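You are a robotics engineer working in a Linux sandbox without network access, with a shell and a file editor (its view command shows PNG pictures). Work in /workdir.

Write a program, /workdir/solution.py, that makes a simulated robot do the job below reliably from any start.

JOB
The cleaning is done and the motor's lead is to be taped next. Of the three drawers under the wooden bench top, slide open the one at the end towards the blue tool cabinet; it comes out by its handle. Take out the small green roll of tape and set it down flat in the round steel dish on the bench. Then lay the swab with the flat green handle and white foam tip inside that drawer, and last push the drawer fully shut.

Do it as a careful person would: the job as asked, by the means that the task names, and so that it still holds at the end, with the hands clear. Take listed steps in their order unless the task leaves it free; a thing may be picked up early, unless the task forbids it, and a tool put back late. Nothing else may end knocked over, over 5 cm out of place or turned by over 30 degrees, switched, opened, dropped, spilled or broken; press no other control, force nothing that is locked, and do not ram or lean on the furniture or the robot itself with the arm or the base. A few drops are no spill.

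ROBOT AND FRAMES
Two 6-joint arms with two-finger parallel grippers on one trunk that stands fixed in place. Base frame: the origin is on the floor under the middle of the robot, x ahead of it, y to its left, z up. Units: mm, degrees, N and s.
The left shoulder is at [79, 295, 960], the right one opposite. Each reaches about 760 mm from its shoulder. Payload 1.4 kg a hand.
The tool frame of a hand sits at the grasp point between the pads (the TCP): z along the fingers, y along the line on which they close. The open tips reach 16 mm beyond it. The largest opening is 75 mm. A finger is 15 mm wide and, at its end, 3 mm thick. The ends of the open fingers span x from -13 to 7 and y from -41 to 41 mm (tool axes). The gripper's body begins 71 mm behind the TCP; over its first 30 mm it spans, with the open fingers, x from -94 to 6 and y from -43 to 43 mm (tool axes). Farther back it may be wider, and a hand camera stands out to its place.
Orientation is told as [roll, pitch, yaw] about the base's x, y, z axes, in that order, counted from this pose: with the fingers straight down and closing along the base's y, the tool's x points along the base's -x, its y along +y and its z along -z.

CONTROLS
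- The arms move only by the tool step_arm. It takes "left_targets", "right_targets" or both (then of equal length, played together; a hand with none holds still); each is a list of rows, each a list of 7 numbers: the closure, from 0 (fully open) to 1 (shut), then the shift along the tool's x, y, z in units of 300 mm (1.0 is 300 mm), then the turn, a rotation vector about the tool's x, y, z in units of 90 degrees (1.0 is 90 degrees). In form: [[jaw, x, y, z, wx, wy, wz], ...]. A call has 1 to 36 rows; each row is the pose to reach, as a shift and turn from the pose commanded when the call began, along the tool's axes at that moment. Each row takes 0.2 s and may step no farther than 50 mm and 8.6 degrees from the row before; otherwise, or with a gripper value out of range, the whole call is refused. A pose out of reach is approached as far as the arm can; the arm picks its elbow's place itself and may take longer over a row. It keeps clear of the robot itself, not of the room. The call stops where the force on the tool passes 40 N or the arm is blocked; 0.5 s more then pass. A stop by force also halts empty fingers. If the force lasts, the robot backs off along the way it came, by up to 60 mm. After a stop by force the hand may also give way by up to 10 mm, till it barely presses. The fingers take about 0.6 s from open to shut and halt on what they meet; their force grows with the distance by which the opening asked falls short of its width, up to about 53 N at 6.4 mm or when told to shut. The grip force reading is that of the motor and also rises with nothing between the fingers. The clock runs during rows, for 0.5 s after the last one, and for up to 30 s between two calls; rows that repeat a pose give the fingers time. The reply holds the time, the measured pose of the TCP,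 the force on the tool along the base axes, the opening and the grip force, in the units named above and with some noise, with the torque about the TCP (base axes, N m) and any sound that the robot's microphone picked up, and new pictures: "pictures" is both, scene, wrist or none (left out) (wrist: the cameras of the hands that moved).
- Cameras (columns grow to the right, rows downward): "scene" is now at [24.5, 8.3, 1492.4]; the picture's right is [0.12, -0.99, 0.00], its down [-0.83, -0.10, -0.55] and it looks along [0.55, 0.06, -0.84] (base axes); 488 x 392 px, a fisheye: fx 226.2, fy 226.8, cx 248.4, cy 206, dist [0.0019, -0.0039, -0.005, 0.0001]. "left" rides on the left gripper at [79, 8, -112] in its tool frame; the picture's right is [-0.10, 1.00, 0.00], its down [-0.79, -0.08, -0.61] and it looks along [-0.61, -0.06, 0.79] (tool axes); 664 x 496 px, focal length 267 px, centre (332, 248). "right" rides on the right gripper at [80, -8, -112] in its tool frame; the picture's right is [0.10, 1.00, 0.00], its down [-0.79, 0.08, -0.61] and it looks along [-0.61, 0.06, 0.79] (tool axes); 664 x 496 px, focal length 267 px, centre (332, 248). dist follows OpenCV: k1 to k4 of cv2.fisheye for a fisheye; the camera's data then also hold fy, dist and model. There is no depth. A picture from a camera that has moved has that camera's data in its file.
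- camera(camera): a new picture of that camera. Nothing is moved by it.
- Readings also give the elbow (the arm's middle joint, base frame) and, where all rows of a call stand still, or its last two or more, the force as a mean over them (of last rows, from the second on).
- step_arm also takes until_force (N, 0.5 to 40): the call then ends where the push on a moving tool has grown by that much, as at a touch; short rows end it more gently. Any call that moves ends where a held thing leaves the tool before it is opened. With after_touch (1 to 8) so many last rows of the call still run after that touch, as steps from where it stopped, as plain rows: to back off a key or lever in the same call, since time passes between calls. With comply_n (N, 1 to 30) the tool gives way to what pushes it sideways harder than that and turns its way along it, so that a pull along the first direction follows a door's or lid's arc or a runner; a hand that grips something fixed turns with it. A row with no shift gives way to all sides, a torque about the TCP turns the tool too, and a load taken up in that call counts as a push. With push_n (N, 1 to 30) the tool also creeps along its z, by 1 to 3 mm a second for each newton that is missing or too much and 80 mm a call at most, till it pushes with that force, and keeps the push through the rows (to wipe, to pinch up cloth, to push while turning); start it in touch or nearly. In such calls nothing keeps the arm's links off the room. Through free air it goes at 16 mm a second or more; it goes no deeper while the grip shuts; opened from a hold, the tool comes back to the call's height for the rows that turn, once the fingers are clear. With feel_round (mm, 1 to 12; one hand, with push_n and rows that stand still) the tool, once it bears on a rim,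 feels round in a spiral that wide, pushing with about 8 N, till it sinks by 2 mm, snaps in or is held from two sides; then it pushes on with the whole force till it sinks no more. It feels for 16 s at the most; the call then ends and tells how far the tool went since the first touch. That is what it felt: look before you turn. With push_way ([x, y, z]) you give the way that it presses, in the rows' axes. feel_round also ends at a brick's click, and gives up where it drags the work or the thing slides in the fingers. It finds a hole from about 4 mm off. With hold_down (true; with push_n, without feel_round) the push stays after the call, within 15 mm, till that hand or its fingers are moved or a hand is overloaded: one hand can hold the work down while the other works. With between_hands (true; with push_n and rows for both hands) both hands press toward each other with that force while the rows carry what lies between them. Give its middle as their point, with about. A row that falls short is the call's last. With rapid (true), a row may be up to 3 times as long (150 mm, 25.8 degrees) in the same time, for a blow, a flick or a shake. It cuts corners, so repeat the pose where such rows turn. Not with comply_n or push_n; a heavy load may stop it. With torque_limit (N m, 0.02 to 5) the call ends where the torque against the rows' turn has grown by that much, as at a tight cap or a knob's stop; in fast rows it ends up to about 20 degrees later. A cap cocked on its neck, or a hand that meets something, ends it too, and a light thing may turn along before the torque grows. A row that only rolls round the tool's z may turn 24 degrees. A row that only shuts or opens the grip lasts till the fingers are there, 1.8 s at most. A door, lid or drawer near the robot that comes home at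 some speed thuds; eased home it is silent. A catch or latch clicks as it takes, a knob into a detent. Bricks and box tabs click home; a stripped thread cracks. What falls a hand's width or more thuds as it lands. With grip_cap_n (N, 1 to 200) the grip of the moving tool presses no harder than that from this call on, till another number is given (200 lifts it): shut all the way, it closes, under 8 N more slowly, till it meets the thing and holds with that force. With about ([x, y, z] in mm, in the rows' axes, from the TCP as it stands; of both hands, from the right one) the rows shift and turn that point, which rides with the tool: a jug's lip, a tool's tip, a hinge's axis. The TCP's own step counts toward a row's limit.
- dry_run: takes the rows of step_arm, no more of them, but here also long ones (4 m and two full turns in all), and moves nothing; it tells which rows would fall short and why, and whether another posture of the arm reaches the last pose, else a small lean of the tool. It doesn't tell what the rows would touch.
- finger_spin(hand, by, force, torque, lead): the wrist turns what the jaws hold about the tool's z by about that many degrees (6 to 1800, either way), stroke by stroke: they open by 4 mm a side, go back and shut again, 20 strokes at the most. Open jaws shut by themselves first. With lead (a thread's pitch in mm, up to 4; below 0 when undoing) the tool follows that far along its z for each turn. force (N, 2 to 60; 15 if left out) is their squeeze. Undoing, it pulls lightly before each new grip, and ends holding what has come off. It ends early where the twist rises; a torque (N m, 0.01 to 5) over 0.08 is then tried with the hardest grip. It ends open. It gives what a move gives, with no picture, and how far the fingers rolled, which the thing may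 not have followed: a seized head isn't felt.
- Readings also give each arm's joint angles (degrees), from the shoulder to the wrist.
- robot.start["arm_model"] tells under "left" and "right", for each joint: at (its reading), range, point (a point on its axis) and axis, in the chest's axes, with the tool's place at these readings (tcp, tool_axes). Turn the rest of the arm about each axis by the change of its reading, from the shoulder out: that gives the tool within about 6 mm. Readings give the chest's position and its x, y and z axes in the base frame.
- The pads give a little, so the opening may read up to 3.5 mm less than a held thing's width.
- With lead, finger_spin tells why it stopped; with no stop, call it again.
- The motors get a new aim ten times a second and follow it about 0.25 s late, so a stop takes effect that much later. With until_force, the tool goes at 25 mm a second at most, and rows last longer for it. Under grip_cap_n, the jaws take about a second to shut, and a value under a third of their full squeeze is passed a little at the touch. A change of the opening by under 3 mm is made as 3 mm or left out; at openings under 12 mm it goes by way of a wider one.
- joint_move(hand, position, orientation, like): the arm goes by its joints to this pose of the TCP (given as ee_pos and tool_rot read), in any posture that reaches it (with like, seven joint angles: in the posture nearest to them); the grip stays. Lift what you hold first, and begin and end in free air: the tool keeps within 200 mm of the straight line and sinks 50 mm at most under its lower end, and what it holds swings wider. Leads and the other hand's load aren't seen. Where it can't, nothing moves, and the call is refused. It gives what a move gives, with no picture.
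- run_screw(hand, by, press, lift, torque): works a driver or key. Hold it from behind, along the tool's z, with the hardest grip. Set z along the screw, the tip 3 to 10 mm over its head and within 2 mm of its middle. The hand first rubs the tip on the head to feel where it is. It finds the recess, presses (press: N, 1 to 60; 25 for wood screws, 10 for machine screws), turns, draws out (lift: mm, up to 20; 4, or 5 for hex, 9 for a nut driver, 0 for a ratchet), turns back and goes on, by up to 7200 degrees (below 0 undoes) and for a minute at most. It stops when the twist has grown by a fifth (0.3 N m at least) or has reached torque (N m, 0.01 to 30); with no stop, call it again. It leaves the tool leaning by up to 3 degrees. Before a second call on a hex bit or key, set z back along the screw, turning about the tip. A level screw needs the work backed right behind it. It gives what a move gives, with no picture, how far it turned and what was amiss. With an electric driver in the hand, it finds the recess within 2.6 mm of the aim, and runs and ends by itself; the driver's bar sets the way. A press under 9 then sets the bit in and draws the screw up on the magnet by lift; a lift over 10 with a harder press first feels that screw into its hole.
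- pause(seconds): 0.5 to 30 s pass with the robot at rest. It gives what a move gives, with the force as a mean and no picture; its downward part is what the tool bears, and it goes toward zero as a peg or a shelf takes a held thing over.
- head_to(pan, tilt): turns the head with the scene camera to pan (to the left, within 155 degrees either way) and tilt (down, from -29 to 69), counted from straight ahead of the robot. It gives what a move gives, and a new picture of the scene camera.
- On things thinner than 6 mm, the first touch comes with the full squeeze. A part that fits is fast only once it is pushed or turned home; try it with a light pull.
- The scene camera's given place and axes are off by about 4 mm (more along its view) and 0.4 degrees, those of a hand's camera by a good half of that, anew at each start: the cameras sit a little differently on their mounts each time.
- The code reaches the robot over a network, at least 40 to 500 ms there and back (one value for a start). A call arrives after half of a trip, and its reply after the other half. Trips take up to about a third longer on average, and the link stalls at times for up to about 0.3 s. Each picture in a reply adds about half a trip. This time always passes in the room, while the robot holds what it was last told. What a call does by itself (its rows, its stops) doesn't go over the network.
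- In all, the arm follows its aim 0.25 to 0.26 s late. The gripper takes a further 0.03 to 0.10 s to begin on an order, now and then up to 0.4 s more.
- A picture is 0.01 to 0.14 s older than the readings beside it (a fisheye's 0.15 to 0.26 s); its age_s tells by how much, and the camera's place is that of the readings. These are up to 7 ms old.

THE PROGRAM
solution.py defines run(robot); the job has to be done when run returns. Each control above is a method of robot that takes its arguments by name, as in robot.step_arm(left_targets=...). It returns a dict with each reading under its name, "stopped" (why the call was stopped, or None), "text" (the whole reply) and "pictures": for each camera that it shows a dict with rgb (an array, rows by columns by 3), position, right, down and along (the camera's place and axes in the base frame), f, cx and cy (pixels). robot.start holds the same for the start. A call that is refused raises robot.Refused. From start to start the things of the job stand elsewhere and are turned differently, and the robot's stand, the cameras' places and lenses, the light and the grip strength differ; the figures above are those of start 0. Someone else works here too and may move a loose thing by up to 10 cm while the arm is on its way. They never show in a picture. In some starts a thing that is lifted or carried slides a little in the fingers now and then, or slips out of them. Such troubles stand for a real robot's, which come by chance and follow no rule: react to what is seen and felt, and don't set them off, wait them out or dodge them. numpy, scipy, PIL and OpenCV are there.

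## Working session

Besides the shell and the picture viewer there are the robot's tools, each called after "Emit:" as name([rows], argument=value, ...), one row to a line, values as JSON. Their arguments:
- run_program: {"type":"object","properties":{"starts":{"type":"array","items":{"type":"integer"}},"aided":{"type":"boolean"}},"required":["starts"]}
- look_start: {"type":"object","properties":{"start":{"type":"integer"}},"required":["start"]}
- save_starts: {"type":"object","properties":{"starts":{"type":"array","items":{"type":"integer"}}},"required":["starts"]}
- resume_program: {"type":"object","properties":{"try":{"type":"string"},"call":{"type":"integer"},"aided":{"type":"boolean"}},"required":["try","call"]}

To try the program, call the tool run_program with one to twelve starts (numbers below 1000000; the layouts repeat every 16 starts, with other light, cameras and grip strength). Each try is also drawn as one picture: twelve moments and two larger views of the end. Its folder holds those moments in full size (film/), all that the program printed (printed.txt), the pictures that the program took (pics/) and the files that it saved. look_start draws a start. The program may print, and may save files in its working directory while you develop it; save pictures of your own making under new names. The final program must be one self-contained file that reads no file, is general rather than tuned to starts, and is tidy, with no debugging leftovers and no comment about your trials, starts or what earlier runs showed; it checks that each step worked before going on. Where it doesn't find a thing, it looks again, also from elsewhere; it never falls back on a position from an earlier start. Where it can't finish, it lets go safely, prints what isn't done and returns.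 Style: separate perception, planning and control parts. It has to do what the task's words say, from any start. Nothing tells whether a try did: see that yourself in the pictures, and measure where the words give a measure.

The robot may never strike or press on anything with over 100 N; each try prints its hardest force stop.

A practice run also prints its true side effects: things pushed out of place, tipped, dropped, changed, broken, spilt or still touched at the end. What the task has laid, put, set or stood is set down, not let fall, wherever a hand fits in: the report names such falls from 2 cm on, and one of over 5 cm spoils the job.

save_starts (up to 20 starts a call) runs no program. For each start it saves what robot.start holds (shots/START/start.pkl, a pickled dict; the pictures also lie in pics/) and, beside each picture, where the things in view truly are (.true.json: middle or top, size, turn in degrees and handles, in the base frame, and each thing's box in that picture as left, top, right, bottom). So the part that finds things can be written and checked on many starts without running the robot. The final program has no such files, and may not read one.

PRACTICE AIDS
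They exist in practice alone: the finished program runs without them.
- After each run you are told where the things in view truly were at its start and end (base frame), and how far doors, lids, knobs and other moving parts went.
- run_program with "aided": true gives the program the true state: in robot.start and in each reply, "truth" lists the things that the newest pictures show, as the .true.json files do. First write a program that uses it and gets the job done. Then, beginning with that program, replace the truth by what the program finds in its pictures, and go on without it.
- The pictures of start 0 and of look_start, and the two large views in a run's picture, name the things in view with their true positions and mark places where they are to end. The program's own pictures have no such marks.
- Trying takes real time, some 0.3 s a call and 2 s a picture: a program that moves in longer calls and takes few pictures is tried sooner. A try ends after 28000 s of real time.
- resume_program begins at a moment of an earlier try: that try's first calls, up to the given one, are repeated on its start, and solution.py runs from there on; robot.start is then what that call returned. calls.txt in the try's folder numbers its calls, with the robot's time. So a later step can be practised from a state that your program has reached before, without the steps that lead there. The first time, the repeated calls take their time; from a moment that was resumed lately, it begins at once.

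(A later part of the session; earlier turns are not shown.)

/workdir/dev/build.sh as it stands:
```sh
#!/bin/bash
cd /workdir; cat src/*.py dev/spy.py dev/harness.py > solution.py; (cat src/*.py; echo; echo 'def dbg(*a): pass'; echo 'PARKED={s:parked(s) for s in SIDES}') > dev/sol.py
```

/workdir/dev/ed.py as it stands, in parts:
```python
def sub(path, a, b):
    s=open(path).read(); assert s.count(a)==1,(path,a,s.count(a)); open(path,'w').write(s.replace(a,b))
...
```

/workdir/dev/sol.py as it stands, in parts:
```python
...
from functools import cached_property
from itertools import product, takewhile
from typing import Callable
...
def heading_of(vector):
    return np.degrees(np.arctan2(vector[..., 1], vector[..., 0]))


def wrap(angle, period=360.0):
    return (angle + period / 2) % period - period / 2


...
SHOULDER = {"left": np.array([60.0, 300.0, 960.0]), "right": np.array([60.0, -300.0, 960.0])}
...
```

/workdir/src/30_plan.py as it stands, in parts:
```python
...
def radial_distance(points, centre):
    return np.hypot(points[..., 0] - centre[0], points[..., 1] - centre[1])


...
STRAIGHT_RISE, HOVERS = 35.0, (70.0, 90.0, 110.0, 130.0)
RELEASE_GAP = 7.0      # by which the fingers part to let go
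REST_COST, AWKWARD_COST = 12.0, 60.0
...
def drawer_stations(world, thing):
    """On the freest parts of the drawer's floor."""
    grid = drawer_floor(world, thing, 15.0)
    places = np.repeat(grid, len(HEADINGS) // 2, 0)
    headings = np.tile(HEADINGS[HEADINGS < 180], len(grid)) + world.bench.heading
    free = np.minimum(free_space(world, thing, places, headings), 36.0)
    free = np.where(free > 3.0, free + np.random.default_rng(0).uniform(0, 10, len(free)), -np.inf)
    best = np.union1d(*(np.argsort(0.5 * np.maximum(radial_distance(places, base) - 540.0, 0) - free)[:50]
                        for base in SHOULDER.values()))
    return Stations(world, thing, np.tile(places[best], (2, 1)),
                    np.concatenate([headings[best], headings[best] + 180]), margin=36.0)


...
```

```bash
cd /workdir && sed -n 1,380p src/20_perception.py
```

```text
# ======================================================================================
# Perception: pictures
# ======================================================================================
# Colours are kept as logarithms, so that shade and exposure change only the first of them.

LIGHT, WARMTH, GREEN = range(3)


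def ramp(values, low, high):
    return np.clip((values - low) / (high - low), 0, 1)


def soft(values, scale):
    return values / (np.abs(values) + scale)


def log_colours(rgb):
    red, green, blue = np.moveaxis(np.log(cv2.GaussianBlur(np.float32(rgb), (0, 0), 0.7) + 8), -1, 0)
    return np.dstack([(red + green + blue) / 3, red - blue, green - (red + blue) / 2])


def colour_cast(pictures):
    """The tint of the grey walls and floor, which fill most of the pictures."""
    lit = [log_colours(picture["rgb"])[(picture["rgb"].min(-1) > 40) & (picture["rgb"].max(-1) < 235)]
           for picture in pictures]
    return np.median(np.concatenate(lit), 0) * [0, 1, 1]


class View:
    """A picture with its camera. Colours are NaN where the room is not seen."""

    def __init__(self, picture, cast=0.0):
        self.position = np.array(picture["position"], float)
        axes = np.array([picture["right"], picture["down"], picture["along"]], float).T
        self.axes = Rotation.from_matrix(axes).as_matrix()
        self.focal = np.array([picture["f"], picture.get("fy", picture["f"])])
        self.centre = np.array([picture["cx"], picture["cy"]])
        self.distortion = picture["dist"] if picture.get("model") == "fisheye" else None
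        self.colours = np.float32(log_colours(picture["rgb"]) - cast)
        if self.distortion is not None:
            rows, columns = np.indices(self.colours.shape[:2])
            self.colours[np.hypot(columns - self.centre[0], rows - self.centre[1])
                         > 0.48 * self.colours.shape[1]] = np.nan

    def stretch(self, angle):
        return 1 + sum(k * angle**(2 * i + 2) for i, k in enumerate(self.distortion))

    def project(self, points):
        local = (points - self.position) @ self.axes
        if self.distortion is None:
            return local[..., :2] / np.maximum(local[..., 2:], 1.0) * self.focal + self.centre
        aside = np.maximum(np.linalg.norm(local[..., :2], axis=-1, keepdims=True), 1e-9)
        angle = np.arctan2(aside, local[..., 2:])
        return local[..., :2] / aside * angle * self.stretch(angle) * self.focal + self.centre

    def ray(self, pixel):
        offset = (np.asarray(pixel, float) - self.centre) / self.focal
        if self.distortion is None:
            return self.axes @ unit([*offset, 1.0])
        bent = max(np.linalg.norm(offset), 1e-9)
        angle = bent / self.stretch(bent)
        return self.axes @ [*(offset / bent * np.sin(angle)), np.cos(angle)]

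    def sample(self, pixels):
        flat = np.float32(pixels).reshape(-1, 2)
        padded = np.vstack([flat, np.zeros((-len(flat) % 1024, 2), np.float32)]).reshape(-1, 1024, 2)
        colours = cv2.remap(self.colours, padded, None, cv2.INTER_LINEAR, borderValue=(np.nan,) * 3)
        return colours.reshape(-1, 3)[:len(flat)].reshape(pixels.shape[:-1] + (3,))

    def hide(self, bodies, margin=3):
        """Blanks what lies behind convex bodies, each given by points in space."""
        mask = np.zeros(self.colours.shape[:2], np.uint8)
        for points in bodies:
            pixels = np.clip(self.project(points), -5000, 5000)
            cv2.fillConvexPoly(mask, cv2.convexHull(np.int32(np.round(pixels))), 1)
        self.colours[ndimage.binary_dilation(mask, iterations=margin)] = np.nan
        return self

    def hide_horizon(self):
        """Blanks what a hand's camera sees at too flat an angle to tell its place."""
        pixels = np.dstack(np.indices(self.colours.shape[:2])[::-1])
        rays = unit(np.dstack([(pixels - self.centre) / self.focal, np.ones(pixels.shape[:2])]))
        self.colours[rays @ self.axes[2] > -0.55] = np.nan
        return self


def box_corners(low, high):
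    return np.array(list(product(*zip(low, high))), float)


def circle(radius, height=0.0, count=48):
    return radius * direction(np.arange(count) * 360.0 / count) + height * UP


def bevelled_bar(start, end, width, height, bevel):
    low, high = np.array([start, -width / 2, -height / 2]), np.array([end, width / 2, height / 2])
    return np.vstack([box_corners(low + cut, high - cut) for cut in bevel * (1 - np.eye(3))])


TAPE_SOLID = np.vstack([circle(TAPE_RADIUS, sign * TAPE_HEIGHT / 2) for sign in (-1, 1)])
SWAB_HANDLE_SOLID = bevelled_bar(-SWAB_HALF, SWAB_NECK, SWAB_WIDTH, SWAB_HEIGHT, 1.8)
SWAB_FOAM_SOLID = bevelled_bar(SWAB_NECK, SWAB_HALF, FOAM_WIDTH, FOAM_HEIGHT, 2.5) + UP


def scene_view(picture, cast, postures):
    """A view of the head's camera, without the robot's own parts."""
    view = View(picture, cast)
    bodies = [box_corners((x, y, 850.0), (x + 80.0, y + 85.0, PLATE[1][2]))
              for x in (-80.0, 0.0, 80.0) for y in np.arange(-425.0, 425.0, 85.0)]
    for side in SIDES:
        for centre, radius in zip(*body_balls(side, postures[side])):
            bodies.append(centre + circle(1.2 * radius + 6.0, count=10) @ view.axes.T)
    return view.hide(bodies, margin=2)


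def hand_view(picture, pose, opening, load=None):
    """A view of a hand's camera, without the gripper and what it holds."""
    fingers = finger_balls(opening)
    parts = [fingers[sign * fingers[:, 1] > 0, :3] for sign in (-1, 1)]
    parts += [box_corners((-94, -75, -150), (6, 75, -58))] + ([] if load is None else [load])
    return View(picture).hide([pose.place(part) for part in parts], margin=7)


class TopView:
    """A level rectangle of the bench frame as seen from above, pieced together from views."""

    def __init__(self, views, bench, us, vs, height, step=3.0):
        self.bench, self.step = bench, step
        self.u, self.v = np.meshgrid(np.arange(*us, step), np.arange(*vs, step))
        self.points = bench.to_base(np.dstack([self.u, self.v, np.full(self.u.shape, height)]))
        self.colours = np.full(self.points.shape, np.nan, np.float32)
        best = np.full(self.u.shape, -np.inf)
        for view in views:
            colours = view.sample(view.project(self.points))
            facing = unit(self.points - view.position) @ view.axes[:, 2]
            better = np.isfinite(colours[..., 0]) & (facing > best)
            self.colours[better], best[better] = colours[better], facing[better]
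        self.light, self.warmth, self.green = np.moveaxis(self.colours, -1, 0)
        self.seen = np.isfinite(self.light)

    def cropped(self, box):
        part = copy(self)
        for name in ("u", "v", "points", "colours", "light", "warmth", "green", "seen"):
            setattr(part, name, getattr(self, name)[box])
        return part

    def look_up(self, image, points):
        """The values of an image like this view at points, and how far outside of it these lie."""
        cells = (self.bench.to_bench(points)[..., 1::-1] - [self.v[0, 0], self.u[0, 0]]) / self.step
        within = np.clip(np.round(cells), 0, np.array(image.shape) - 1).astype(int)
        return image[within[..., 0], within[..., 1]], self.step * np.linalg.norm(cells - within, axis=-1)

    def mean_under(self, evidence, shape, extent, least_seen=0.55):
        """Mean of the evidence under a shape laid at each place; NaN where it is mostly unseen."""
        offsets = np.arange(-int(extent / self.step), int(extent / self.step) + 1) * self.step
        kernel = np.float32(shape(*np.meshgrid(offsets, offsets)))
        total, share = (cv2.filter2D(np.float32(image), -1, kernel / kernel.sum(),
                                     borderType=cv2.BORDER_CONSTANT)
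                        for image in (np.nan_to_num(evidence), self.seen))
        return np.where(share > least_seen, total / np.maximum(share, 0.01), np.nan)

    def peak(self, score):
        """The best score and its place, as the middle of the plateau around it."""
        score = np.nan_to_num(score, nan=-1.0)
        index = np.unravel_index(score.argmax(), score.shape)
        near = radial_distance(self.points, self.points[index]) < 20.0
        weights = np.maximum(score - score[index] + 0.06, 0) * near
        return score[index], np.average(self.points.reshape(-1, 3), 0, weights.ravel())


def annulus(inner, outer):
    return lambda u, v: (np.hypot(u, v) >= inner) & (np.hypot(u, v) <= outer)


def sector(inner, outer, angle):
    return lambda u, v: annulus(inner, outer)(u, v) & (np.abs(wrap(np.degrees(np.arctan2(v, u)) - angle)) < 45)


def strip(start, end, inner, outer, angle):
    """Both sides of a line through the origin, between distances along it and from it."""
    def shape(u, v):
        along, aside, _ = np.moveaxis(np.dstack([u, v, u]) @ turn("z", angle), -1, 0)
        return (along >= start) & (along <= end) & (np.abs(aside) >= inner) & (np.abs(aside) <= outer)
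    return shape


# ======================================================================================
# Perception: the bench and the cabinet, from the head's camera
# ======================================================================================

def woodenness(top):
    return (ramp(top.warmth, 0.08, 0.2) * ramp(top.warmth, 0.8, 0.6)
            * ramp(top.light, *(np.nanmedian(top.light) - [0.9, 0.5])))


def lit_wood(top):
    return np.exp(top.light) * ramp(top.warmth, 0.0, 0.35)


def find_bench(views):
    """The bench as if the job's drawer were the right one, or None."""
    step, rim = 12.0, 60.0
    top = TopView(views, Bench(np.zeros(3), 90.0), (-1800, 1812), (-1800, 1812), BENCH_TOP, step)
    evidence = np.float32(np.nan_to_num(woodenness(top) - 0.4))
    middle = (len(evidence) // 2,) * 2
    best = (-np.inf, None)
    for heading in range(0, 360, 2):
        upright = cv2.warpAffine(evidence, cv2.getRotationMatrix2D(middle, heading - 90, 1.0),
                                 evidence.shape)
        inner, outer = (cv2.boxFilter(upright, -1, (int((BENCH_LENGTH + grow) / step) | 1,
                                                    int((BENCH_DEPTH + grow) / step) | 1),
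                                      normalize=False) for grow in (0, 2 * rim))
        score = np.where(top.v > BENCH_DEPTH / 2, inner - 1.5 * (outer - inner), -np.inf)
        index = np.unravel_index(score.argmax(), score.shape)
        if score[index] > best[0]:
            origin = [top.u[index] + DRAWER_PITCH, top.v[index] - BENCH_DEPTH / 2 - BENCH_EDGE, 0.0]
            best = score[index], Bench(turn("z", heading - 90) @ origin, float(heading))
    if best[0] * step**2 < 0.2 * BENCH_LENGTH * BENCH_DEPTH:
        return None
    return best[1]


def find_cabinet(views, bench):
    """Roughly where the largest blue piece of furniture stands, or None."""
    left, right = bench.span
    best = (1500, None)
    for view in views:
        warmth, green = view.colours[..., WARMTH], view.colours[..., GREEN]
        blue = ndimage.binary_opening((warmth < -0.55) & (green > -0.03))
        solid = ndimage.binary_opening(ndimage.binary_closing(blue, iterations=4), iterations=7)
        labels, count = ndimage.label(solid)
        for label in range(1, count + 1):
            pixels = np.argwhere(labels == label)[:, ::-1]
            ray = view.ray(pixels.mean(0))
            place = view.position + ray * (view.position[2] - 500.0) / max(-ray[2], 0.25)
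            u, v, _ = bench.to_bench(place)
            if len(pixels) > best[0] and not (left < u < right and -100 < v < BENCH_DEPTH):
                best = len(pixels), place
    return best[1]


def bench_towards(bench, place):
    """The bench told by the drawer at the end towards a place."""
    if bench.to_bench(place)[0] > np.mean(bench.span):
        return bench
    return Bench(bench.to_base([-2 * DRAWER_PITCH, 0, 0]), bench.heading, -1)


def sharpen_bench(views, bench):
    """Sets the bench frame by the top's front edge and by its end next to the drawer."""
    left, right = bench.span
    top = TopView(views, bench, (left + 60, right - 30), (BENCH_EDGE - 60, BENCH_EDGE + 60),
                  BENCH_TOP, 2.0)
    rise = np.nan_to_num(ndimage.gaussian_filter(lit_wood(top), (1.5, 5), order=(1, 0)))
    rise = np.maximum(rise, 0) / (rise.max(0) + 0.2)
    slopes, offsets = np.meshgrid(np.arange(-0.07, 0.07, 0.002), np.arange(-40.0, 40.0, 1.0))
    us = top.u[0, ::5]
    rows = (60.0 + offsets[..., None] + slopes[..., None] * us) / top.step
    columns = np.broadcast_to(np.arange(len(us)) * 5.0, rows.shape)
    best = ndimage.map_coordinates(rise, [rows, columns], order=1).sum(-1).argmax()
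    bench = replace(bench, origin=bench.to_base([0, offsets.flat[best], 0]),
                    heading=bench.heading + np.degrees(np.arctan(slopes.flat[best])))
    end = bench.span[bench.end > 0]
    top = TopView(views, bench, (end - 70, end + 70), (BENCH_EDGE + 20, 380), BENCH_TOP, 2.0)
    profile = np.ma.median(np.ma.masked_invalid(lit_wood(top)), 0).filled(np.nan)
    fall = np.nan_to_num(-bench.end * ndimage.gaussian_filter1d(profile, 2.0, order=1))
    shift = top.u[0, fall.argmax()] - end if fall.max() > 1.0 else 0.0
    return replace(bench, origin=bench.to_base([shift, 0, 0]))


def find_opening(view, bench, expected):
    """How far the drawer stands out, by the edge of its dark blue front against the floor, or None."""
    front = DRAWER_FRONT - expected
    height = FRONT_LOW if bench.to_bench(view.position)[1] < front else DRAWER_RIM
    top = TopView([view], bench, (-170, 170), (front - 40, front + 50), height, 2.0)
    fall = -ndimage.gaussian_filter1d(top.light + 2 * np.minimum(top.warmth, 0), 2.0, axis=0, order=1)
    profile = np.where(np.isfinite(fall).mean(1) > 0.25, np.ma.median(np.ma.masked_invalid(fall), 1), 0)
    return DRAWER_FRONT + 2.0 - top.v[profile.argmax(), 0] if profile.max() > 0.06 else None


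# ======================================================================================
# Perception: the things and the clutter, from the head's camera
# ======================================================================================
# A thing's pose has its origin in the middle of where it is gripped. The swab's x points
# to its foam tip. The dish's origin is under its middle.

def bench_top_view(views, bench, height):
    return TopView(views, bench, bench.span, (BENCH_EDGE, BENCH_CLEAR_DEPTH + 120), BENCH_TOP + height)


def drawer_top_view(views, bench, opened, height):
    """The drawer's floor, as far as it is pulled out from under the bench top."""
    front = DRAWER_FRONT + DRAWER_PANEL - opened
    return TopView(views, bench, (-DRAWER_INNER_HALF, DRAWER_INNER_HALF),
                   (front, max(BENCH_EDGE + 40, front + 30)), DRAWER_FLOOR + height)


def find_dish(views, bench):
    top = bench_top_view(views, bench, DISH_HEIGHT)
    grey = ramp(top.warmth, 0.27, 0.1) * ramp(top.warmth, -0.6, -0.35)
    dull = ramp(top.green, 0.25, 0.12)
    score = (top.mean_under(np.maximum(grey * dull, 0.5 * (1 - dull)), annulus(33, DISH_RADIUS - 3), 80)
             - top.mean_under(1 - ramp(top.warmth, 0.1, 0.27), annulus(62, 78), 80, 0.35))
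    merit, place = top.peak(score)
    return Pose(place - DISH_HEIGHT * UP, np.eye(3)) if merit > 0.45 else None


def green_share(top, full):
    """How green each place is, from 0 to 1; yellow does not count."""
    return ramp(top.green, 0.08, full) * ramp(top.warmth, 0.75, 0.5)


def green_patches(top):
    """Small top views around each green patch."""
    labels, _ = ndimage.label(ndimage.binary_opening(green_share(top, 0.22) > 0.5))
    margin = int(60 / top.step)
    return [top.cropped(tuple(slice(max(side.start - margin, 0), side.stop + margin) for side in box))
            for box in ndimage.find_objects(labels)]


def tape_match(top):
    green = green_share(top, 0.25)
    sides = [top.mean_under(green, sector(17, TAPE_RADIUS, angle), 50, 0.3) for angle in range(0, 360, 60)]
    score = (0.5 * np.min(sides, 0) + 0.5 * np.mean(sides, 0)
             - 0.8 * top.mean_under(green, annulus(42, 50), 50, 0.2)
             - 0.2 * top.mean_under(green, annulus(0, 9), 50))
    merit, place = top.peak(score)
    return merit, Pose(place, np.eye(3))


def swab_match(top):
    green = green_share(top, 0.35)
    around = np.nan_to_num(top.mean_under(top.light, annulus(22, 36), 36, 0.2), nan=9.0)
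    white = ramp(top.light - around, 0.0, 0.3) * ramp(top.warmth, 0.3, 0.15) * (1 - green)
    marks = np.linspace(-SWAB_HALF, SWAB_NECK, 4)
    best = (-np.inf, None)
    for angle in range(0, 360, 5):
        def under(evidence, *sizes):
            return top.mean_under(evidence, strip(*sizes, angle), 80, 0.3)
        thirds = [under(green, start, end, 0, 4.5) for start, end in zip(marks, marks[1:])]
        score = (0.5 * np.min(thirds, 0) + 0.5 * np.mean(thirds, 0)
                 - 1.5 * under(green, -SWAB_HALF, SWAB_NECK, 16, 24)
                 + 0.4 * np.nan_to_num(under(white, SWAB_NECK + 3, SWAB_HALF - 3, 0, 7)))
        if np.nan_to_num(score, nan=-1.0).max() > best[0]:
            merit, place = top.peak(score)
            best = merit, Pose(place, top.bench.axes @ turn("z", angle))
    return best


def find_likenesses(thing, views, bench, opened=0.0, strictness=1.0):
    """Poses of all that looks like a thing, on the bench top or in the drawer; the best comes first."""
    tops = [bench_top_view(views, bench, thing.seen_at)]
    tops += [drawer_top_view(views, bench, opened, thing.seen_at)] if opened else []
    matches = [thing.match(patch) for top in tops for patch in green_patches(top)]
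    return [pose.shifted((thing.rest - thing.seen_at) * UP)
            for merit, pose in sorted(matches, key=lambda match: -match[0])
            if merit > strictness * thing.least_match]


def find_thing(thing, view, bench, opened, decoys):
    """Likely poses of the tape or the swab; decoys are places of what only looks like it."""
    return [pose for pose in find_likenesses(thing, [view], bench, opened)
            if all(np.linalg.norm(pose.position - decoy) > 58.0 for decoy in decoys)]


@dataclass(frozen=True)
class Clutter:
    """Things on a level surface: the distance to them at each place, and their height."""
    top_view: TopView
    covered: np.ndarray
    height: float
    shift: np.ndarray = 0.0     # of the surface since it was seen

    @cached_property
    def distances(self):
        if not self.covered.any():
            return np.full(self.covered.shape, 1000.0)
        return self.top_view.step * (ndimage.distance_transform_edt(~self.covered)
```

```bash
cd /workdir && sed -n 380,709p src/20_perception.py
```

```text
        return self.top_view.step * (ndimage.distance_transform_edt(~self.covered)
                                     - ndimage.distance_transform_edt(self.covered))

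    def distance(self, points):
        nearest, beyond = self.top_view.look_up(self.distances, points - self.shift)
        sideways = np.where(beyond > self.top_view.step, np.hypot(np.maximum(nearest, 0), beyond), nearest)
        return column_distance(sideways, points[..., 2] - self.height)

    def is_in_sight(self, points, radius):
        """Whether the surface was seen all round these points."""
        top = self.top_view
        return top.look_up(top.step * ndimage.distance_transform_edt(top.seen), points)[0] > radius

    def without(self, points, reach):
        """Leaves out the patch around these points of a thing."""
        cleared = np.min([radial_distance(self.top_view.points, point) for point in points], 0) < reach
        return replace(self, covered=ndimage.binary_opening(self.covered & ~cleared))


def tidy(mask):
    return ndimage.binary_fill_holes(ndimage.binary_closing(
        np.pad(ndimage.binary_opening(mask), 3), iterations=2))[3:-3, 3:-3]


def bench_clutter(views, bench):
    """Whatever on the bench top does not look like the wood around it."""
    top = bench_top_view(views, bench, 5.0)
    wood = np.nan_to_num(woodenness(top)) > 0.5
    weight = ndimage.gaussian_filter(np.float32(wood), 15.0)[..., None] + 1e-6
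    usual = ndimage.gaussian_filter(np.where(wood[..., None], top.colours, 0), (15.0, 15.0, 0)) / weight
    odd = (np.abs(top.colours - usual) / [0.5, 0.2, 0.13]).max(-1) > 1
    left, right = bench.span
    inside = (top.v > BENCH_EDGE + 14) & (top.u > left + 14) & (top.u < right - 14)
    return Clutter(top, tidy(odd & inside), BENCH_TOP + BENCH_CLUTTER_HEIGHT)


def drawer_clutter(views, bench, opened):
    """What is darker than the drawer's floor or of another colour; a blue roll of masking tape is low."""
    top = drawer_top_view(views, bench, opened, 8.0)
    front = top.v[0, 0]
    inside = (np.abs(top.u) < DRAWER_INNER_HALF - 35) & (top.v > front + 25)
    middle = inside & top.seen & (top.v < front + 170)
    if not middle.any():
        return ()
    change = cv2.blur(top.colours, (3, 3)) - np.median(top.colours[middle], 0)
    dark = change[..., LIGHT] < -0.55
    odd = inside & (dark | (np.abs(change[..., WARMTH]) > 0.24) | (np.abs(change[..., GREEN]) > 0.075))
    blue = (change[..., WARMTH] < -0.12) & (change[..., GREEN] < -0.03) & ~dark
    merit, middle = top.peak(top.mean_under(blue, annulus(42, 54), 54))
    roll = radial_distance(top.points, middle) < (78.0 if merit > 0.5 else 0.0)
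    return (Clutter(top, tidy(odd & roll), DRAWER_FLOOR + ROLL_HEIGHT),
            Clutter(top, ndimage.binary_opening(tidy(odd & ~roll), iterations=3), DRAWER_FLOOR + DRAWER_CLUTTER_HEIGHT))


# ======================================================================================
# Perception: close looks, from a hand's camera
# ======================================================================================
# An outline is a set of points of a thing, their outward directions in the picture, and
# a rule that tells how much a pixel looks like that part of the thing. The poses found
# are where the hand has to be read to meet the thing, whatever the arm's own errors.

FREEDOMS, DROOP_LEVER = 9, 260.0


def outward(pixels):
    """Unit normals of a closed line of pixels."""
    normals = unit((np.roll(pixels, -1, 0) - np.roll(pixels, 1, 0))[:, ::-1] * [1, -1] + 1e-9)
    return normals * np.sign(np.sum(normals * (pixels - pixels.mean(0))))


def silhouette(view, pose, solid, count):
    """Points on the outline of a convex body, closer together where it bends."""
    pixels = view.project(pose.place(solid))
    corners = cv2.convexHull(np.float32(pixels), returnPoints=False)[:, 0]
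    corners = np.append(corners, corners[0])
    edges = np.diff(pixels[corners], axis=0)
    lengths = np.linalg.norm(edges, axis=1)
    weights = np.append(0, np.cumsum(lengths * np.where(lengths < 0.1 * lengths.sum(), 3.0, 1.0)))
    marks = np.linspace(0, weights[-1], count, endpoint=False)
    points = np.stack([np.interp(marks, weights, axis) for axis in solid[corners].T], 1)
    normals = unit(edges[np.searchsorted(weights, marks, "right") - 1, ::-1] * [1, -1] + 1e-9)
    return points, normals * np.sign(np.sum(normals * view.project(pose.place(points))
                                            - normals * pixels.mean(0)))


def straight_edge(view, pose, middle, half, outside, count):
    points = middle + np.outer(np.linspace(-1, 1, count + 2)[1:-1], half)
    start, end, beyond = view.project(pose.place([points[0], points[-1], points[0] + outside]))
    normal = unit((end - start)[::-1] * [1, -1] + 1e-9)
    return points, np.tile(normal * np.sign(normal @ (beyond - start)), (count, 1))


def colours_across(view, pixels, normals):
    """The colours just inside and just outside an edge."""
    return view.sample(pixels - 1.5 * normals), view.sample(pixels + 1.5 * normals)


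def greenness(colours):
    """By how much green outdoes both red and blue, which holds even in a glare."""
    return colours[..., GREEN] - np.abs(colours[..., WARMTH]) / 2


def tape_outline(view, pose):
    """Both edges of the green top face, and the foot and sides of the wall."""
    rings = [circle(TAPE_RADIUS, TAPE_HEIGHT / 2), circle(TAPE_CORE, TAPE_HEIGHT / 2, 24)]
    wall, wall_normals = silhouette(view, pose, TAPE_SOLID, 48)
    low = wall[:, 2] < TAPE_HEIGHT / 2 - 1
    normals = np.vstack([sign * outward(view.project(pose.place(ring)))
                         for ring, sign in zip(rings, (1, -1))] + [wall_normals[low]])

    def likeness(pixels):
        inner, outer = colours_across(view, pixels, normals)
        darker_wall = (inner - outer)[..., LIGHT] * ramp(outer[..., GREEN], 0.02, 0.12)
        step = np.maximum(greenness(inner) - greenness(outer), 0.5 * darker_wall)
        return soft(step, 0.15) * ramp(inner[..., GREEN], 0.02, 0.1)
    return np.vstack(rings + [wall[low]]), normals, likeness


def swab_outline(view, pose):
    """The green handle and the white foam tip, as far as the nearer does not hide the other."""
    points, normals = map(np.vstack, zip(silhouette(view, pose, SWAB_HANDLE_SOLID, 80),
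                                         silhouette(view, pose, SWAB_FOAM_SOLID, 40)))
    pixels, is_foam = view.project(pose.place(points)), np.arange(len(points)) >= 80
    near = is_foam == ((view.position - pose.position) @ pose.axes[:, 0] > SWAB_NECK)
    shows = near | (((pixels[:, None] - pixels[near]) * normals[near]).sum(-1).max(1) > 1.0)
    points, normals, is_foam = points[shows], normals[shows], is_foam[shows]

    def likeness(pixels):
        inner, outer = colours_across(view, pixels, normals)
        step = inner - outer
        whiter = np.maximum(soft(-step[..., WARMTH], 0.1), soft(-step[..., GREEN], 0.1))
        foam = (0.65 * whiter + 0.35 * soft(step[..., LIGHT], 0.2)) * ramp(inner[..., GREEN], 0.2, 0.1)
        return np.where(is_foam, foam, soft(greenness(inner) - greenness(outer), 0.12))
    return points, normals, likeness


def dish_outline(view, pose):
    """The rim, inside which the steel is greyer than the wood around the dish."""
    rim = circle(DISH_RADIUS, DISH_HEIGHT, 72)
    normals = outward(view.project(pose.place(rim)))
    rings = np.vstack([circle(size * DISH_RADIUS) for size in (1.5, 2.0, 2.5)])
    around = view.sample(view.project(pose.place(rings)))[:, WARMTH]
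    wood = np.nanpercentile(around, 70) if np.isfinite(around).any() else np.nan

    def likeness(pixels):
        inner, outer = colours_across(view, pixels, normals)
        step = inner - outer
        return ((0.75 * soft(-step[..., WARMTH], 0.1) + 0.35 * soft(np.abs(step[..., LIGHT]), 0.2))
                * ramp(wood - inner[..., WARMTH], 0.03, 0.15))
    return rim, normals, likeness


def front_outline(view, pose):
    """The steel bar, the white label and the lower edge of the drawer's dark blue front."""
    across, _, up = np.eye(3)
    flank = HANDLE_RADIUS * unit(np.cross(across, (view.position - pose.position) @ pose.axes))
    label, (half_width, half_height) = np.array([0.0, DRAWER_FRONT, LABEL_Z - HANDLE_Z]), LABEL_HALF
    edges = [([0.0, DRAWER_FRONT, FRONT_LOW - HANDLE_Z], 110.0 * across, up, 20)]
    for sign in (-1, 1):
        edges += [(sign * flank, 52.0 * across, sign * flank, 14),
                  (label + sign * half_height * up, half_width * across, sign * up, 14),
                  (label + sign * half_width * across, half_height * up, sign * across, 8)]
    points, normals = map(np.vstack, zip(*(straight_edge(view, pose, *edge) for edge in edges)))

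    def likeness(pixels):
        inner, outer = colours_across(view, pixels, normals)
        step = inner - outer
        return 0.7 * soft(step[..., LIGHT], 0.3) + 0.5 * soft(step[..., WARMTH], 0.15)
    return points, normals, likeness


def rough_matches(view, outline, pose_of, reach):
    """The best of the outlines of some likely poses, each tried at shifts across the picture."""
    guess = pose_of(np.zeros(FREEDOMS))
    pixel = max((guess.position - view.position) @ view.axes[:, 2], 80.0) / view.focal[0]
    steps = 3.0 * np.arange(-int(reach / pixel / 3), int(reach / pixel / 3) + 1)
    shifts = np.stack(np.meshgrid(steps, steps), -1).reshape(-1, 2)
    remoteness = np.linalg.norm(shifts, axis=1) * pixel / reach
    shifts, remoteness = shifts[remoteness <= 1], remoteness[remoteness <= 1]
    matches = []
    for values in np.random.default_rng(0).normal(size=(48, FREEDOMS)) * np.linspace(0, 1, 48)[:, None]**0.25:
        pose = pose_of(values)
        points, _, likeness = outline(view, pose)
        pixels = (view.project(pose.place(points)) - view.project(pose.position)
                  + view.project(guess.position) + shifts[:, None])
        score = np.nan_to_num(likeness(pixels)).mean(1) - 0.04 * remoteness**2
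        matches.append((score.max(), values, points, pixels[score.argmax()]))
    return [optimize.least_squares(
        lambda tried: np.append(0.3 * (view.project(pose_of(tried).place(points)) - pixels), tried),
        values, max_nfev=5).x for _, values, points, pixels in sorted(matches, key=lambda match: -match[0])[:4]]


def refine_match(view, outline, pose_of, values):
    """Draws an outline to the edges near it: its merit, the share that agrees, and the values."""
    for span in (8.0, 5.0, 3.5, 2.5):
        points, normals, likeness = outline(view, pose_of(values))
        pixels = view.project(pose_of(values).place(points))
        offsets = np.arange(-span, span + 0.1, 0.25)
        scores = likeness(pixels + offsets[:, None, None] * normals)
        seen = np.isfinite(scores).all(0)
        scores = np.nan_to_num(scores) - 0.03 * (offsets[:, None] / span)**2
        found = pixels + offsets[scores.argmax(0), None] * normals
        good = seen & (scores.max(0) > 0.3)
        if good.sum() < 10:
            return -1.0, 0.0, values

        def misses(tried):
            return ((view.project(pose_of(tried).place(points)) - found) * normals).sum(1)

        values = optimize.least_squares(
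            lambda tried: np.append(0.4 * span * np.arctan(misses(tried)[good] / (0.5 * span)), tried),
            values, max_nfev=10).x
    agrees = good & (np.abs(misses(values)) < 1.5)
    count = max(seen.sum(), 0.4 * len(seen))
    return scores.max(0)[agrees].sum() / count - 0.004 * values @ values, agrees.sum() / count, values


def fit_outline(view, outline, pose_of, reach, least_share=0.5):
    """The values that fit the picture, or None; pose_of makes a pose of values of unit spread."""
    merit, agreeing, values = max((refine_match(view, outline, pose_of, values)
                                   for values in rough_matches(view, outline, pose_of, reach)),
                                  key=lambda match: match[0])
    dbg("   fit", outline.__name__, merit, agreeing, values)
    return values if agreeing > least_share else None


@dataclass(frozen=True)
class Sighting:
    """Where a thing lies for one hand, and the turn by which that hand is read askew."""
    pose: Pose
    skew: np.ndarray = field(default_factory=lambda: np.eye(3))

    def as_seen_from(self, tool):
        return Pose(tool.position + self.skew @ (self.pose.position - tool.position), self.skew @ self.pose.axes)


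def sight(view, tool, outline, expected, doubt=1.0, spin=0.0, lean=0.0):
    """A new sighting of a thing near an expected one, or None.

    The hand droops about a point behind it. The thing may lie aside, spun or leaning."""
    guess = expected.as_seen_from(tool)
    pivot = tool.position - DROOP_LEVER * tool.axes[:, 2] * [1, 1, 0]

    def droop(values):
        return rotation_matrix(doubt * 3.5 * values[:3])

    def pose_of(values):
        moved = guess.position + doubt * values[3:6] * [12.0, 12.0, 4.0 + 0.5 * lean]
        return Pose(pivot + droop(values) @ (moved - pivot),
                    droop(values) @ guess.axes @ rotation_matrix(doubt * values[6:] * [lean, lean, spin]))

    values = fit_outline(view, outline, pose_of, 45.0 * doubt, 0.5 + 0.01 * lean)
    if values is None:
        return None
    found, skew = pose_of(values), droop(values) @ expected.skew
    return Sighting(Pose(tool.position + skew.T @ (found.position - tool.position), skew.T @ found.axes), skew)


def sight_held(view, tool, outline, hold):
    """How a thing sits between the pads, which let it slide and turn only along them, or None."""
    def pose_of(values):
        return Pose(tool.place(hold.position * [1, 0, 1] + values[:3] * [5.0, 1.2, 5.0]),
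                    tool.axes @ rotation_matrix(values[3:6] * [2.5, 8.0, 2.5]) @ hold.axes)

    values = fit_outline(view, outline, pose_of, 14.0)
    return None if values is None else pose_of(values).relative_to(tool)


def search_dish(view, tool, expected):
    """Looks for the dish at its expected place and then in a ring around it."""
    for shift in (np.zeros(3), *circle(75.0, count=7)):
        seen = sight(view, tool, dish_outline, replace(expected, pose=expected.pose.shifted(shift)))
        seen = seen and sight(view, tool, dish_outline, seen, doubt=0.4)
        if seen and -20.0 < seen.pose.position[2] - BENCH_TOP < 50.0:
            return seen
    return None


def tape_in_dish(view, tool, expected):
    """Whether the tape lies flat on the floor of the dish; None if the picture does not tell."""
    dish = sight(view, tool, dish_outline, expected, doubt=0.5)
    if dish is None:
        return None
    middle = replace(dish, pose=dish.pose.shifted((DISH_FLOOR + TAPE_HEIGHT / 2) * UP))
    tape = sight(view, tool, tape_outline, middle, doubt=0.8, lean=8.0)
    if tape is None:
        return None
    lying = tape.as_seen_from(tool).relative_to(dish.as_seen_from(tool))
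    dbg("   LYING", lying.position, np.degrees(np.arccos(lying.axes[2, 2])))
    return bool(np.hypot(*lying.position[:2]) < DISH_RADIUS - TAPE_RADIUS
                and lying.axes[2, 2] > np.cos(np.radians(12.0)))


# ======================================================================================
# Perception: the two loose things
# ======================================================================================

@dataclass(frozen=True, eq=False)
class Thing:
    name: str
    match: Callable          # finds it in a top view
    least_match: float
    seen_at: float           # height at which it shows in a top view
    outline: Callable        # finds it close up
    spin: float              # doubt about its heading
    marks: np.ndarray        # points of it that a hand's camera should see
    balls: np.ndarray        # what it fills
    rest: float              # height of its origin as it lies
    width: float             # between the pads
    opening: float           # of the fingers that come for it
    gripped_at: np.ndarray   # its origin in the tool frame
    least_tilt: float        # of the tool that holds it
    most_slant: float        # of itself when it is set down
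    is_round: bool

    @property
    def headroom(self):
        """The rise of the tool at which the fingertips are clear of it."""
        return 2 * self.rest + 15.0


TAPE = Thing(
    "tape", tape_match, 0.55, 15.0, tape_outline, 0.0, circle(TAPE_RADIUS, TAPE_HEIGHT / 2, 10),
    np.vstack([np.c_[circle(TAPE_RADIUS - 5, z, 12), np.full(12, 5.0)] for z in (-4.5, 4.5)]),
    TAPE_HEIGHT / 2, 2 * TAPE_RADIUS, FULL_OPENING, np.array([-2.0, 0.0, 9.0]), -30.0, 30.0, True)
SWAB = Thing(
    "swab", swab_match, 0.75, 7.0, swab_outline, 5.0,
    np.outer(np.linspace(-50, 50, 5), [1, 0, 0]) + 4 * UP,
    np.array([(x, y, 0.0, 6.0) for x in np.linspace(6 - SWAB_HALF, SWAB_HALF - 6, 9) for y in (-4, 4)]),
    6.0, SWAB_WIDTH, 36.0, np.array([0.0, 0.0, 11.0]), -20.0, 10.0, False)
```

```bash
cd /workdir && cat dev/t16.py dev/t17.py dev/sim.py dev/replay.py dev/harness.py dev/spy.py dev/ed.py dev/show.sh
```

```text
from replay import *
from sim import desc
ims=[]
for run,k in (('018_start119',-1),('018_start103',-2)):
    L=log('/workdir/runs/'+run);cast,b=survey(L);hs=heads(L);print(hs);n=hs[k]
    op=S.find_opening(view(L,n,cast),b,320.)
    W,P=world(L,n,cast,b,op,S.SWAB);I=S.Itinerary(W,S.SWAB);t=I.taking(P);p=I.setting(t.side,t.tilt)
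    print(n,op,desc(t),'>',desc(p),b.to_bench(p.place),p.cost)
    top=S.drawer_top_view([view(L,n,cast)],b,op,8.);im=cv2.cvtColor(np.uint8(np.clip(np.nan_to_num(np.exp(top.light))*2.5,0,255)),cv2.COLOR_GRAY2BGR);im0=im.copy()
    im[W.clutter[1].covered,1]=255;im[W.clutter[2].covered,2]=255
    for x in np.linspace(-60,60,30):
        u,v,_=b.to_bench(p.place+x*S.direction(S.heading_of(p.tool.axes[:,1])-90));im[int((v-top.v[0,0])/3),int((u-top.u[0,0])/3)]=(255,0,0)
    ims+=[cv2.resize(x[::-1],(520,440),interpolation=cv2.INTER_NEAREST) for x in (im0,im)]
    pic=postures_at(L,n)[0]['pictures']['scene'];c=view(L,n,cast).project(b.to_base([0,-100,700])).astype(int)
    ims.append(cv2.resize((255*(bgr(pic)[c[1]-66:c[1]+66,c[0]-78:c[0]+78]/255.)**.6).astype(np.uint8),(520,440),interpolation=cv2.INTER_CUBIC))
mont(ims,3,'/workdir/v.png',1)
from sim import *
rng=np.random.default_rng(int(sys.argv[1]));bad=tot=0
for i in map(int,sys.argv[2:]):
    b,tape,dish,swab,oiler=layout(i);W=worlds(b,300.,dish,oiler);I=S.Itinerary(W,S.SWAB);I.add_rests();out=[]
    rng=np.random.default_rng(i)
    while len(out)<24:
        P=S.Pose(swab.position+rng.uniform(55,100)*S.direction(rng.uniform(0,360)),S.turn('z',rng.uniform(-15,15))@swab.axes)
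        ends=P.place([[x,0,0] for x in (-60,-30,0,30,60)])
        if b.to_bench(ends)[:,1].min()<25 or S.radial_distance(ends,dish).min()<70: continue
        t=I.taking(P);out.append(t.cost if t else np.inf)
    out=np.array(out);bad+=np.isinf(out).sum();tot+=len(out)
    print(i,'fail',np.isinf(out).sum(),'costs',np.sort(out[np.isfinite(out)])[[0,-3,-2,-1]].round(),flush=True)
print(bad,tot)
from data import *
from layouts import truth
from dataclasses import replace
import time,pickle
HEAD=pickle.load(open('/workdir/shots/0/start.pkl','rb'))['pictures']['scene']
def head_axes(pan,tilt):
    R=S.turn('z',pan)@S.turn('y',tilt);return dict(along=R[:,0],right=-R[:,1],down=-R[:,2])
def fake(b,us,vs,z,discs,height):
    top=S.TopView([],b,us,vs,z);m=np.zeros(top.u.shape,bool)
    for c,r in discs: m|=S.radial_distance(top.points,c)<r
    view=S.scene_view(dict(HEAD,**head_axes(S.heading_of(b.to_base([-50.,60,0])),55)),np.zeros(3),S.PARKED);top=S.TopView([view],b,us,vs,z)
    return S.Clutter(top,m,height)
def tape_uv():
    out={}
    for d in runs('01[467]'):
        L=log(d);th=next(truth_at(L,i) for i in range(len(L)) if 'insulating tape' in truth_at(L,i))
        if 'insulating tape' in th:
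            b=bench_of(th);out[int(d.split('start')[-1])%16]=b.to_bench(th['insulating tape']['centre'])+[0,th['right bench drawer']['now'],0]
    return out
try: UV=pickle.load(open('/workdir/dev/uv.pkl','rb'))
except Exception: UV=tape_uv();pickle.dump(UV,open('/workdir/dev/uv.pkl','wb'))
def desc(st):
    q,room=S.solve_postures(st.side,st.tool.position,st.tool.axes)
    return f"{st.side[0]} t{st.tilt:.0f} r{S.radial_distance(st.place,S.SHOULDER[st.side]):.0f} z{st.tool.position[2]:.0f} roll{q[0,5]:.0f} room{room[0]:.0f} hov{st.hover[2]:.0f}/{st.peek[2]:.0f}"
def worlds(b,opened,dish,other):
    cb=fake(b,b.span,(20,560),805,[(b.to_base([u,313,0]),14) for u in range(-440,-320,10)]+[(b.to_base([100,500,0]),115)]+other,832)
    cd=fake(b,(-196,196),(54-opened,60),675,[(b.to_base([-102,138-opened,0]),60)],696)
    ce=fake(b,(-196,196),(54-opened,60),675,[(b.to_base([99,257-opened,0]),62),(b.to_base([-71,278-opened,0]),45)],730)
    return S.World(S.PARKED,b,opened,(cb,cd,ce),dish)
def trial(b,tape,dish,swab,oiler,short=12):
    g=S.plan_stroke(S.World(S.PARKED,b),S.TRAVELS);opened=g.goal-short;out=f"{g.side[0]}{g.goal}"
    for thing in (S.TAPE,S.SWAB):
        P=S.Pose(b.to_base(tape-[0,opened,0]),np.eye(3)) if thing is S.TAPE else swab
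        other=oiler+([(swab.place([x,0,0]),12) for x in range(-60,61,10)] if thing is S.TAPE else [])
        t0=time.time();out+=f"\n    {thing.name}:"
        for k in range(5):
            W=worlds(b,opened,dish,other);I=S.Itinerary(W,thing)
            take=I.taking(P);st=S.plan_access(W,thing,P,take)
            if st: out+=f" (c{take and take.cost} slide {st.side[0]}{st.goal})";P=P.shifted((opened-st.goal+4)*b.inward);opened=st.goal-4;continue
            put=take and I.setting(take.side,take.tilt)
            if not put: out+=f" FAIL take {S.taking_stations(W,thing,P).cost.min():.0f} goal {I.ends[0][0].cost.min():.0f}";break
            a,f,_=W.clearances(take.side,S.posture_for(take.side,take.tool),thing.opening,working=True)
            out+=f" [{desc(take)} a{a[0]:.0f} f{f[0]:.0f} > {desc(put)}] c{take.cost:.0f}"
            if put.is_goal: break
            P=S.Pose(put.place,S.turn('z',S.heading_of(put.tool.axes[:,1])-90))
        out+=f" (g{I.ends[0][0].cost.min():.0f}) {time.time()-t0:.0f}s"
    g=S.plan_stroke(S.World(S.PARKED,b,opened),[0.,opened/2]);out+=f"  shut {g.side[0]}{g.goal}"
    return out
def layout(i):
    th=truth(i);b=bench_of(th);dish=np.array(th['steel parts dish']['centre'])*[1,1,0]+[0,0,800]
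    sw=S.Pose(np.array(th['foam swab']['centre'])*[1,1,0]+[0,0,806],S.turn('z',th['foam swab']['yaw']))
    o=th.get('felt oiler');oil=[(np.array(o['centre'])+x*S.direction(o['yaw']),11) for x in range(-65,66,10)] if o else []
    return b,UV.get(i,np.array([140,110,677.]))-[0,2,0],dish,sw,oil
if __name__=='__main__':
    for i in map(int,sys.argv[1:]): print(i,trial(*layout(i)),flush=True)
"""rebuild the Job's state from a logged run: replay(run, n) -> job after locate on head picture n"""
from data import *
import re
class Fake:
    Refused=RuntimeError
    def __init__(s,L): s.start=L[0][2]
def postures_at(L,n):
    r=[r for t,kw,r in L if kw.get('n')==n][0]
    out={}
    for sd in S.SIDES:
        a=S.Arm(Fake(L),sd);a.reply=r;out[sd]=a.posture
    return r,out
def heads(L): return [kw['n'] for t,kw,r in L if t=='head_to']
def survey(L):
    ns=heads(L)[:3];pics=[postures_at(L,n)[0]['pictures']['scene'] for n in ns];cast=S.colour_cast(pics)
    views=[S.scene_view(p,cast,postures_at(L,n)[1]) for p,n in zip(pics,ns)]
    b=S.find_bench(views);b=S.sharpen_bench(views,S.bench_towards(b,S.find_cabinet(views,b)));return cast,b
def believed_opened(L,b):
    calls=[(kw,r) for t,kw,r in L if t=='step_arm']
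    i=[k for k,(kw,r) in enumerate(calls) if 'grip_cap_n' in kw][:2]
    sd='left' if 'left_targets' in calls[i[0]][0] else 'right'
    j=i[1]-2
    return (np.array(calls[i[0]][1][sd+'_ee_pos'])-calls[j][1][sd+'_ee_pos'])@b.inward,sd
def view(L,n,cast):
    r,q=postures_at(L,n);return S.scene_view(r['pictures']['scene'],cast,q)
def world(L,n,cast,b,opened,thing):
    v=view(L,n,cast);dish=S.find_dish([v],b).position
    pose=S.find_thing(thing,v,b,opened,[dish] if thing is S.SWAB else [])
    pose=[p for p in pose if thing is S.SWAB or p.position[2]<760 or b.to_bench(p.position)[0]>-600][0]
    patches=(S.bench_clutter([v],b).without([dish],S.DISH_RADIUS+36.),*S.drawer_clutter([v],b,opened))
    cl=tuple(p.without(pose.place(thing.balls[:,:3]),26.) for p in patches)
    return S.World(S.PARKED,b,opened,cl,dish),pose

_run=run
def run(robot):
    import traceback
    np.set_printoptions(precision=1,suppress=True,linewidth=220)
    spy=Spy(robot)
    oi=Setback.__init__
    def init(s,*a): dbg('SETBACK',*a);print(f'setback #{spy.n}:',*a);oi(s,*a)
    Setback.__init__=init
    spy.joints=[];osend=Arm.send
    def send(a,poses,**kw):
        q0,c0=a.posture,posture_for(a.side,a.command);r=osend(a,poses,**kw)
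        spy.joints.append((spy.n,a.side,q0,c0,a.posture,posture_for(a.side,a.command),r,a.opening_asked,len(poses)));return r
    Arm.send=send
    try: _run(spy)
    except Exception: dbg(traceback.format_exc());print(traceback.format_exc()[-600:])
    finally: spy.save();_pickle.dump(spy.joints,open('joints.pkl','wb'));dbg('CPU',_time.process_time())

import pickle as _pickle, time as _time
_dbg=open('dbg.txt','w')
def dbg(*a):
    print(*[f'{x.side} t{x.tilt} h{heading_of(x.tool.axes[:,1])-90:.0f} {x.tool.position} hov{x.hover} peek{x.peek[2]:.0f} goal={x.is_goal} q={posture_for(x.side,x.tool)}' if type(x).__name__=='Station' else round(float(x),2) if isinstance(x,(float,np.floating)) else x for x in a],file=_dbg,flush=True)
class Spy:
    """dev only: logs calls and keeps pictures"""
    def __init__(s, robot, hide=False):
        s._r=robot; s.start=robot.start; s.Refused=robot.Refused; s.log=[('start',{},robot.start)]; s.n=0; s.tag=''; s.truth={}
        s._t(robot.start)
    def _t(s,r):
        for t in r.get('truth',[]) or []: s.truth[t['name']]=t
    def __getattr__(s,name):
        f=getattr(s._r,name)
        def call(**kw):
            r=f(**kw); s.n+=1; s._t(r)
            if name=='step_arm':
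                sd='left' if 'left_targets' in kw else 'right'
                ex={k:v for k,v in kw.items() if not k.endswith('targets') and v!='none'}
                note=[l for l in r['text'].split('\n') if ':' not in l or len(l.split(':')[0])>24 and 'joints allow' not in l or l.startswith(('sound','heard'))]
                dbg(f"#{s.n} t={r['time_s']} {sd[0]} n={len(kw[sd+'_targets'])} p={r[sd+'_ee_pos']} F={r[sd+'_wrist_force']} o={r[sd+'_opening']} g={r[sd+'_finger_force']}",ex or '',r['stopped'] or '',note or '')
            elif name=='pause': dbg(f"#{s.n} pause t={r['time_s']}",r['left_ee_pos'],r['left_wrist_force'],r['right_ee_pos'],r['right_wrist_force'])
            else: dbg(f"#{s.n} {name} {({k:v for k,v in kw.items() if not k.endswith('targets')})}", r['text'][:200] if name=='dry_run' else '')
            for t in r.get('truth',[]) or []:
                if t['name'] in('insulating tape','foam swab','steel parts dish'): dbg('     T',t['name'],t['centre'],t.get('yaw'),t.get('tilt'))
                if t['name']=='right bench drawer': dbg('     T drawer',t['now'])
            s.log.append((s.tag or name,dict(kw,n=s.n),r))
            return r
        return call
    def save(s):
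        _pickle.dump(s.log,open('log.pkl','wb'))
def sub(path, a, b):
    s=open(path).read(); assert s.count(a)==1,(path,a,s.count(a)); open(path,'w').write(s.replace(a,b))
B,P,N,C,J=['/workdir/src/'+n for n in ('10_base.py','20_perception.py','30_plan.py','50_control.py','60_job.py')]
#!/bin/bash
# usage: show.sh run [from] [to]   (truth lines only where they change)
f=/workdir/runs/$1/dbg.txt
awk -v a=${2:-0} -v b=${3:-9999} '/^#/{n=substr($1,2)+0} /^     T/{k=$2 $3; if($2=="drawer")k="d"; if(last[k]==$0)next; last[k]=$0} n>=a&&n<=b' $f | sed "s/{'grip_cap_n': 30.0}/CAP/; s/(the readings are from.*//; s/joint_move.*/joint_move/; s/, / /g; s/insulating //; s/steel parts //; s/foam //" | cut -c1-200
```

```bash
cd /workdir && cp -r src /tmp/src_v15 && cat > /tmp/e1.py <<'EOF'
import sys; sys.path.insert(0,'/workdir/dev')
from ed import *
sub(N,'''    """On the freest parts of the drawer's floor."""
''','''    """On the freest parts of the drawer's floor, at each of some distances from each shoulder."""
''')
sub(N,'''    free = np.where(free > 3.0, free + np.random.default_rng(0).uniform(0, 10, len(free)), -np.inf)
    best = np.union1d(*(np.argsort(0.5 * np.maximum(radial_distance(places, base) - 540.0, 0) - free)[:50]
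                        for base in SHOULDER.values()))
''','''    merit = free + np.random.default_rng(0).uniform(0, 10, len(free))
    best = set()
    for base, (near, far) in product(SHOULDER.values(), pairwise(REACH_BANDS)):
        reach = radial_distance(places, base)
        across = np.abs(wrap(headings - heading_of(places - base), 180.0))
        band = np.flatnonzero((free > 3.0) & (reach >= near) & (reach < far) & (across < 750.0 - reach))
        best.update(band[np.argsort(-merit[band])[:20]])
    best = sorted(best)
''')
sub(N,'''RELEASE_GAP = 7.0 ''','''REACH_BANDS = (0.0, 400.0, 480.0, 540.0, 590.0, 630.0, 680.0)
RELEASE_GAP = 7.0 ''')
sub(B,'from itertools import product, takewhile','from itertools import pairwise, product, takewhile')
EOF
python3 --version; python3 /tmp/e1.py && dev/build.sh && cd dev && OMP_NUM_THREADS=1 python3 t16.py
```

```text
Python 3.13.15
[5, 6, 7, 30, 44, 82, 116]
116 326.0 l t45 r546 z816 roll-39 room93 hov70/27 > l t45 r629 z683 roll39 room9 hov90/27 [ -25.  -134.   673.5] 68.55719065017836
[5, 6, 7, 24, 39, 73, 92, 126, 175]
126 322.0 l t20 r528 z817 roll-47 room28 hov70/27 > l t20 r523 z685 roll-54 room39 hov90/27 [-130.   -70.   673.5] 37.55151775686103
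```

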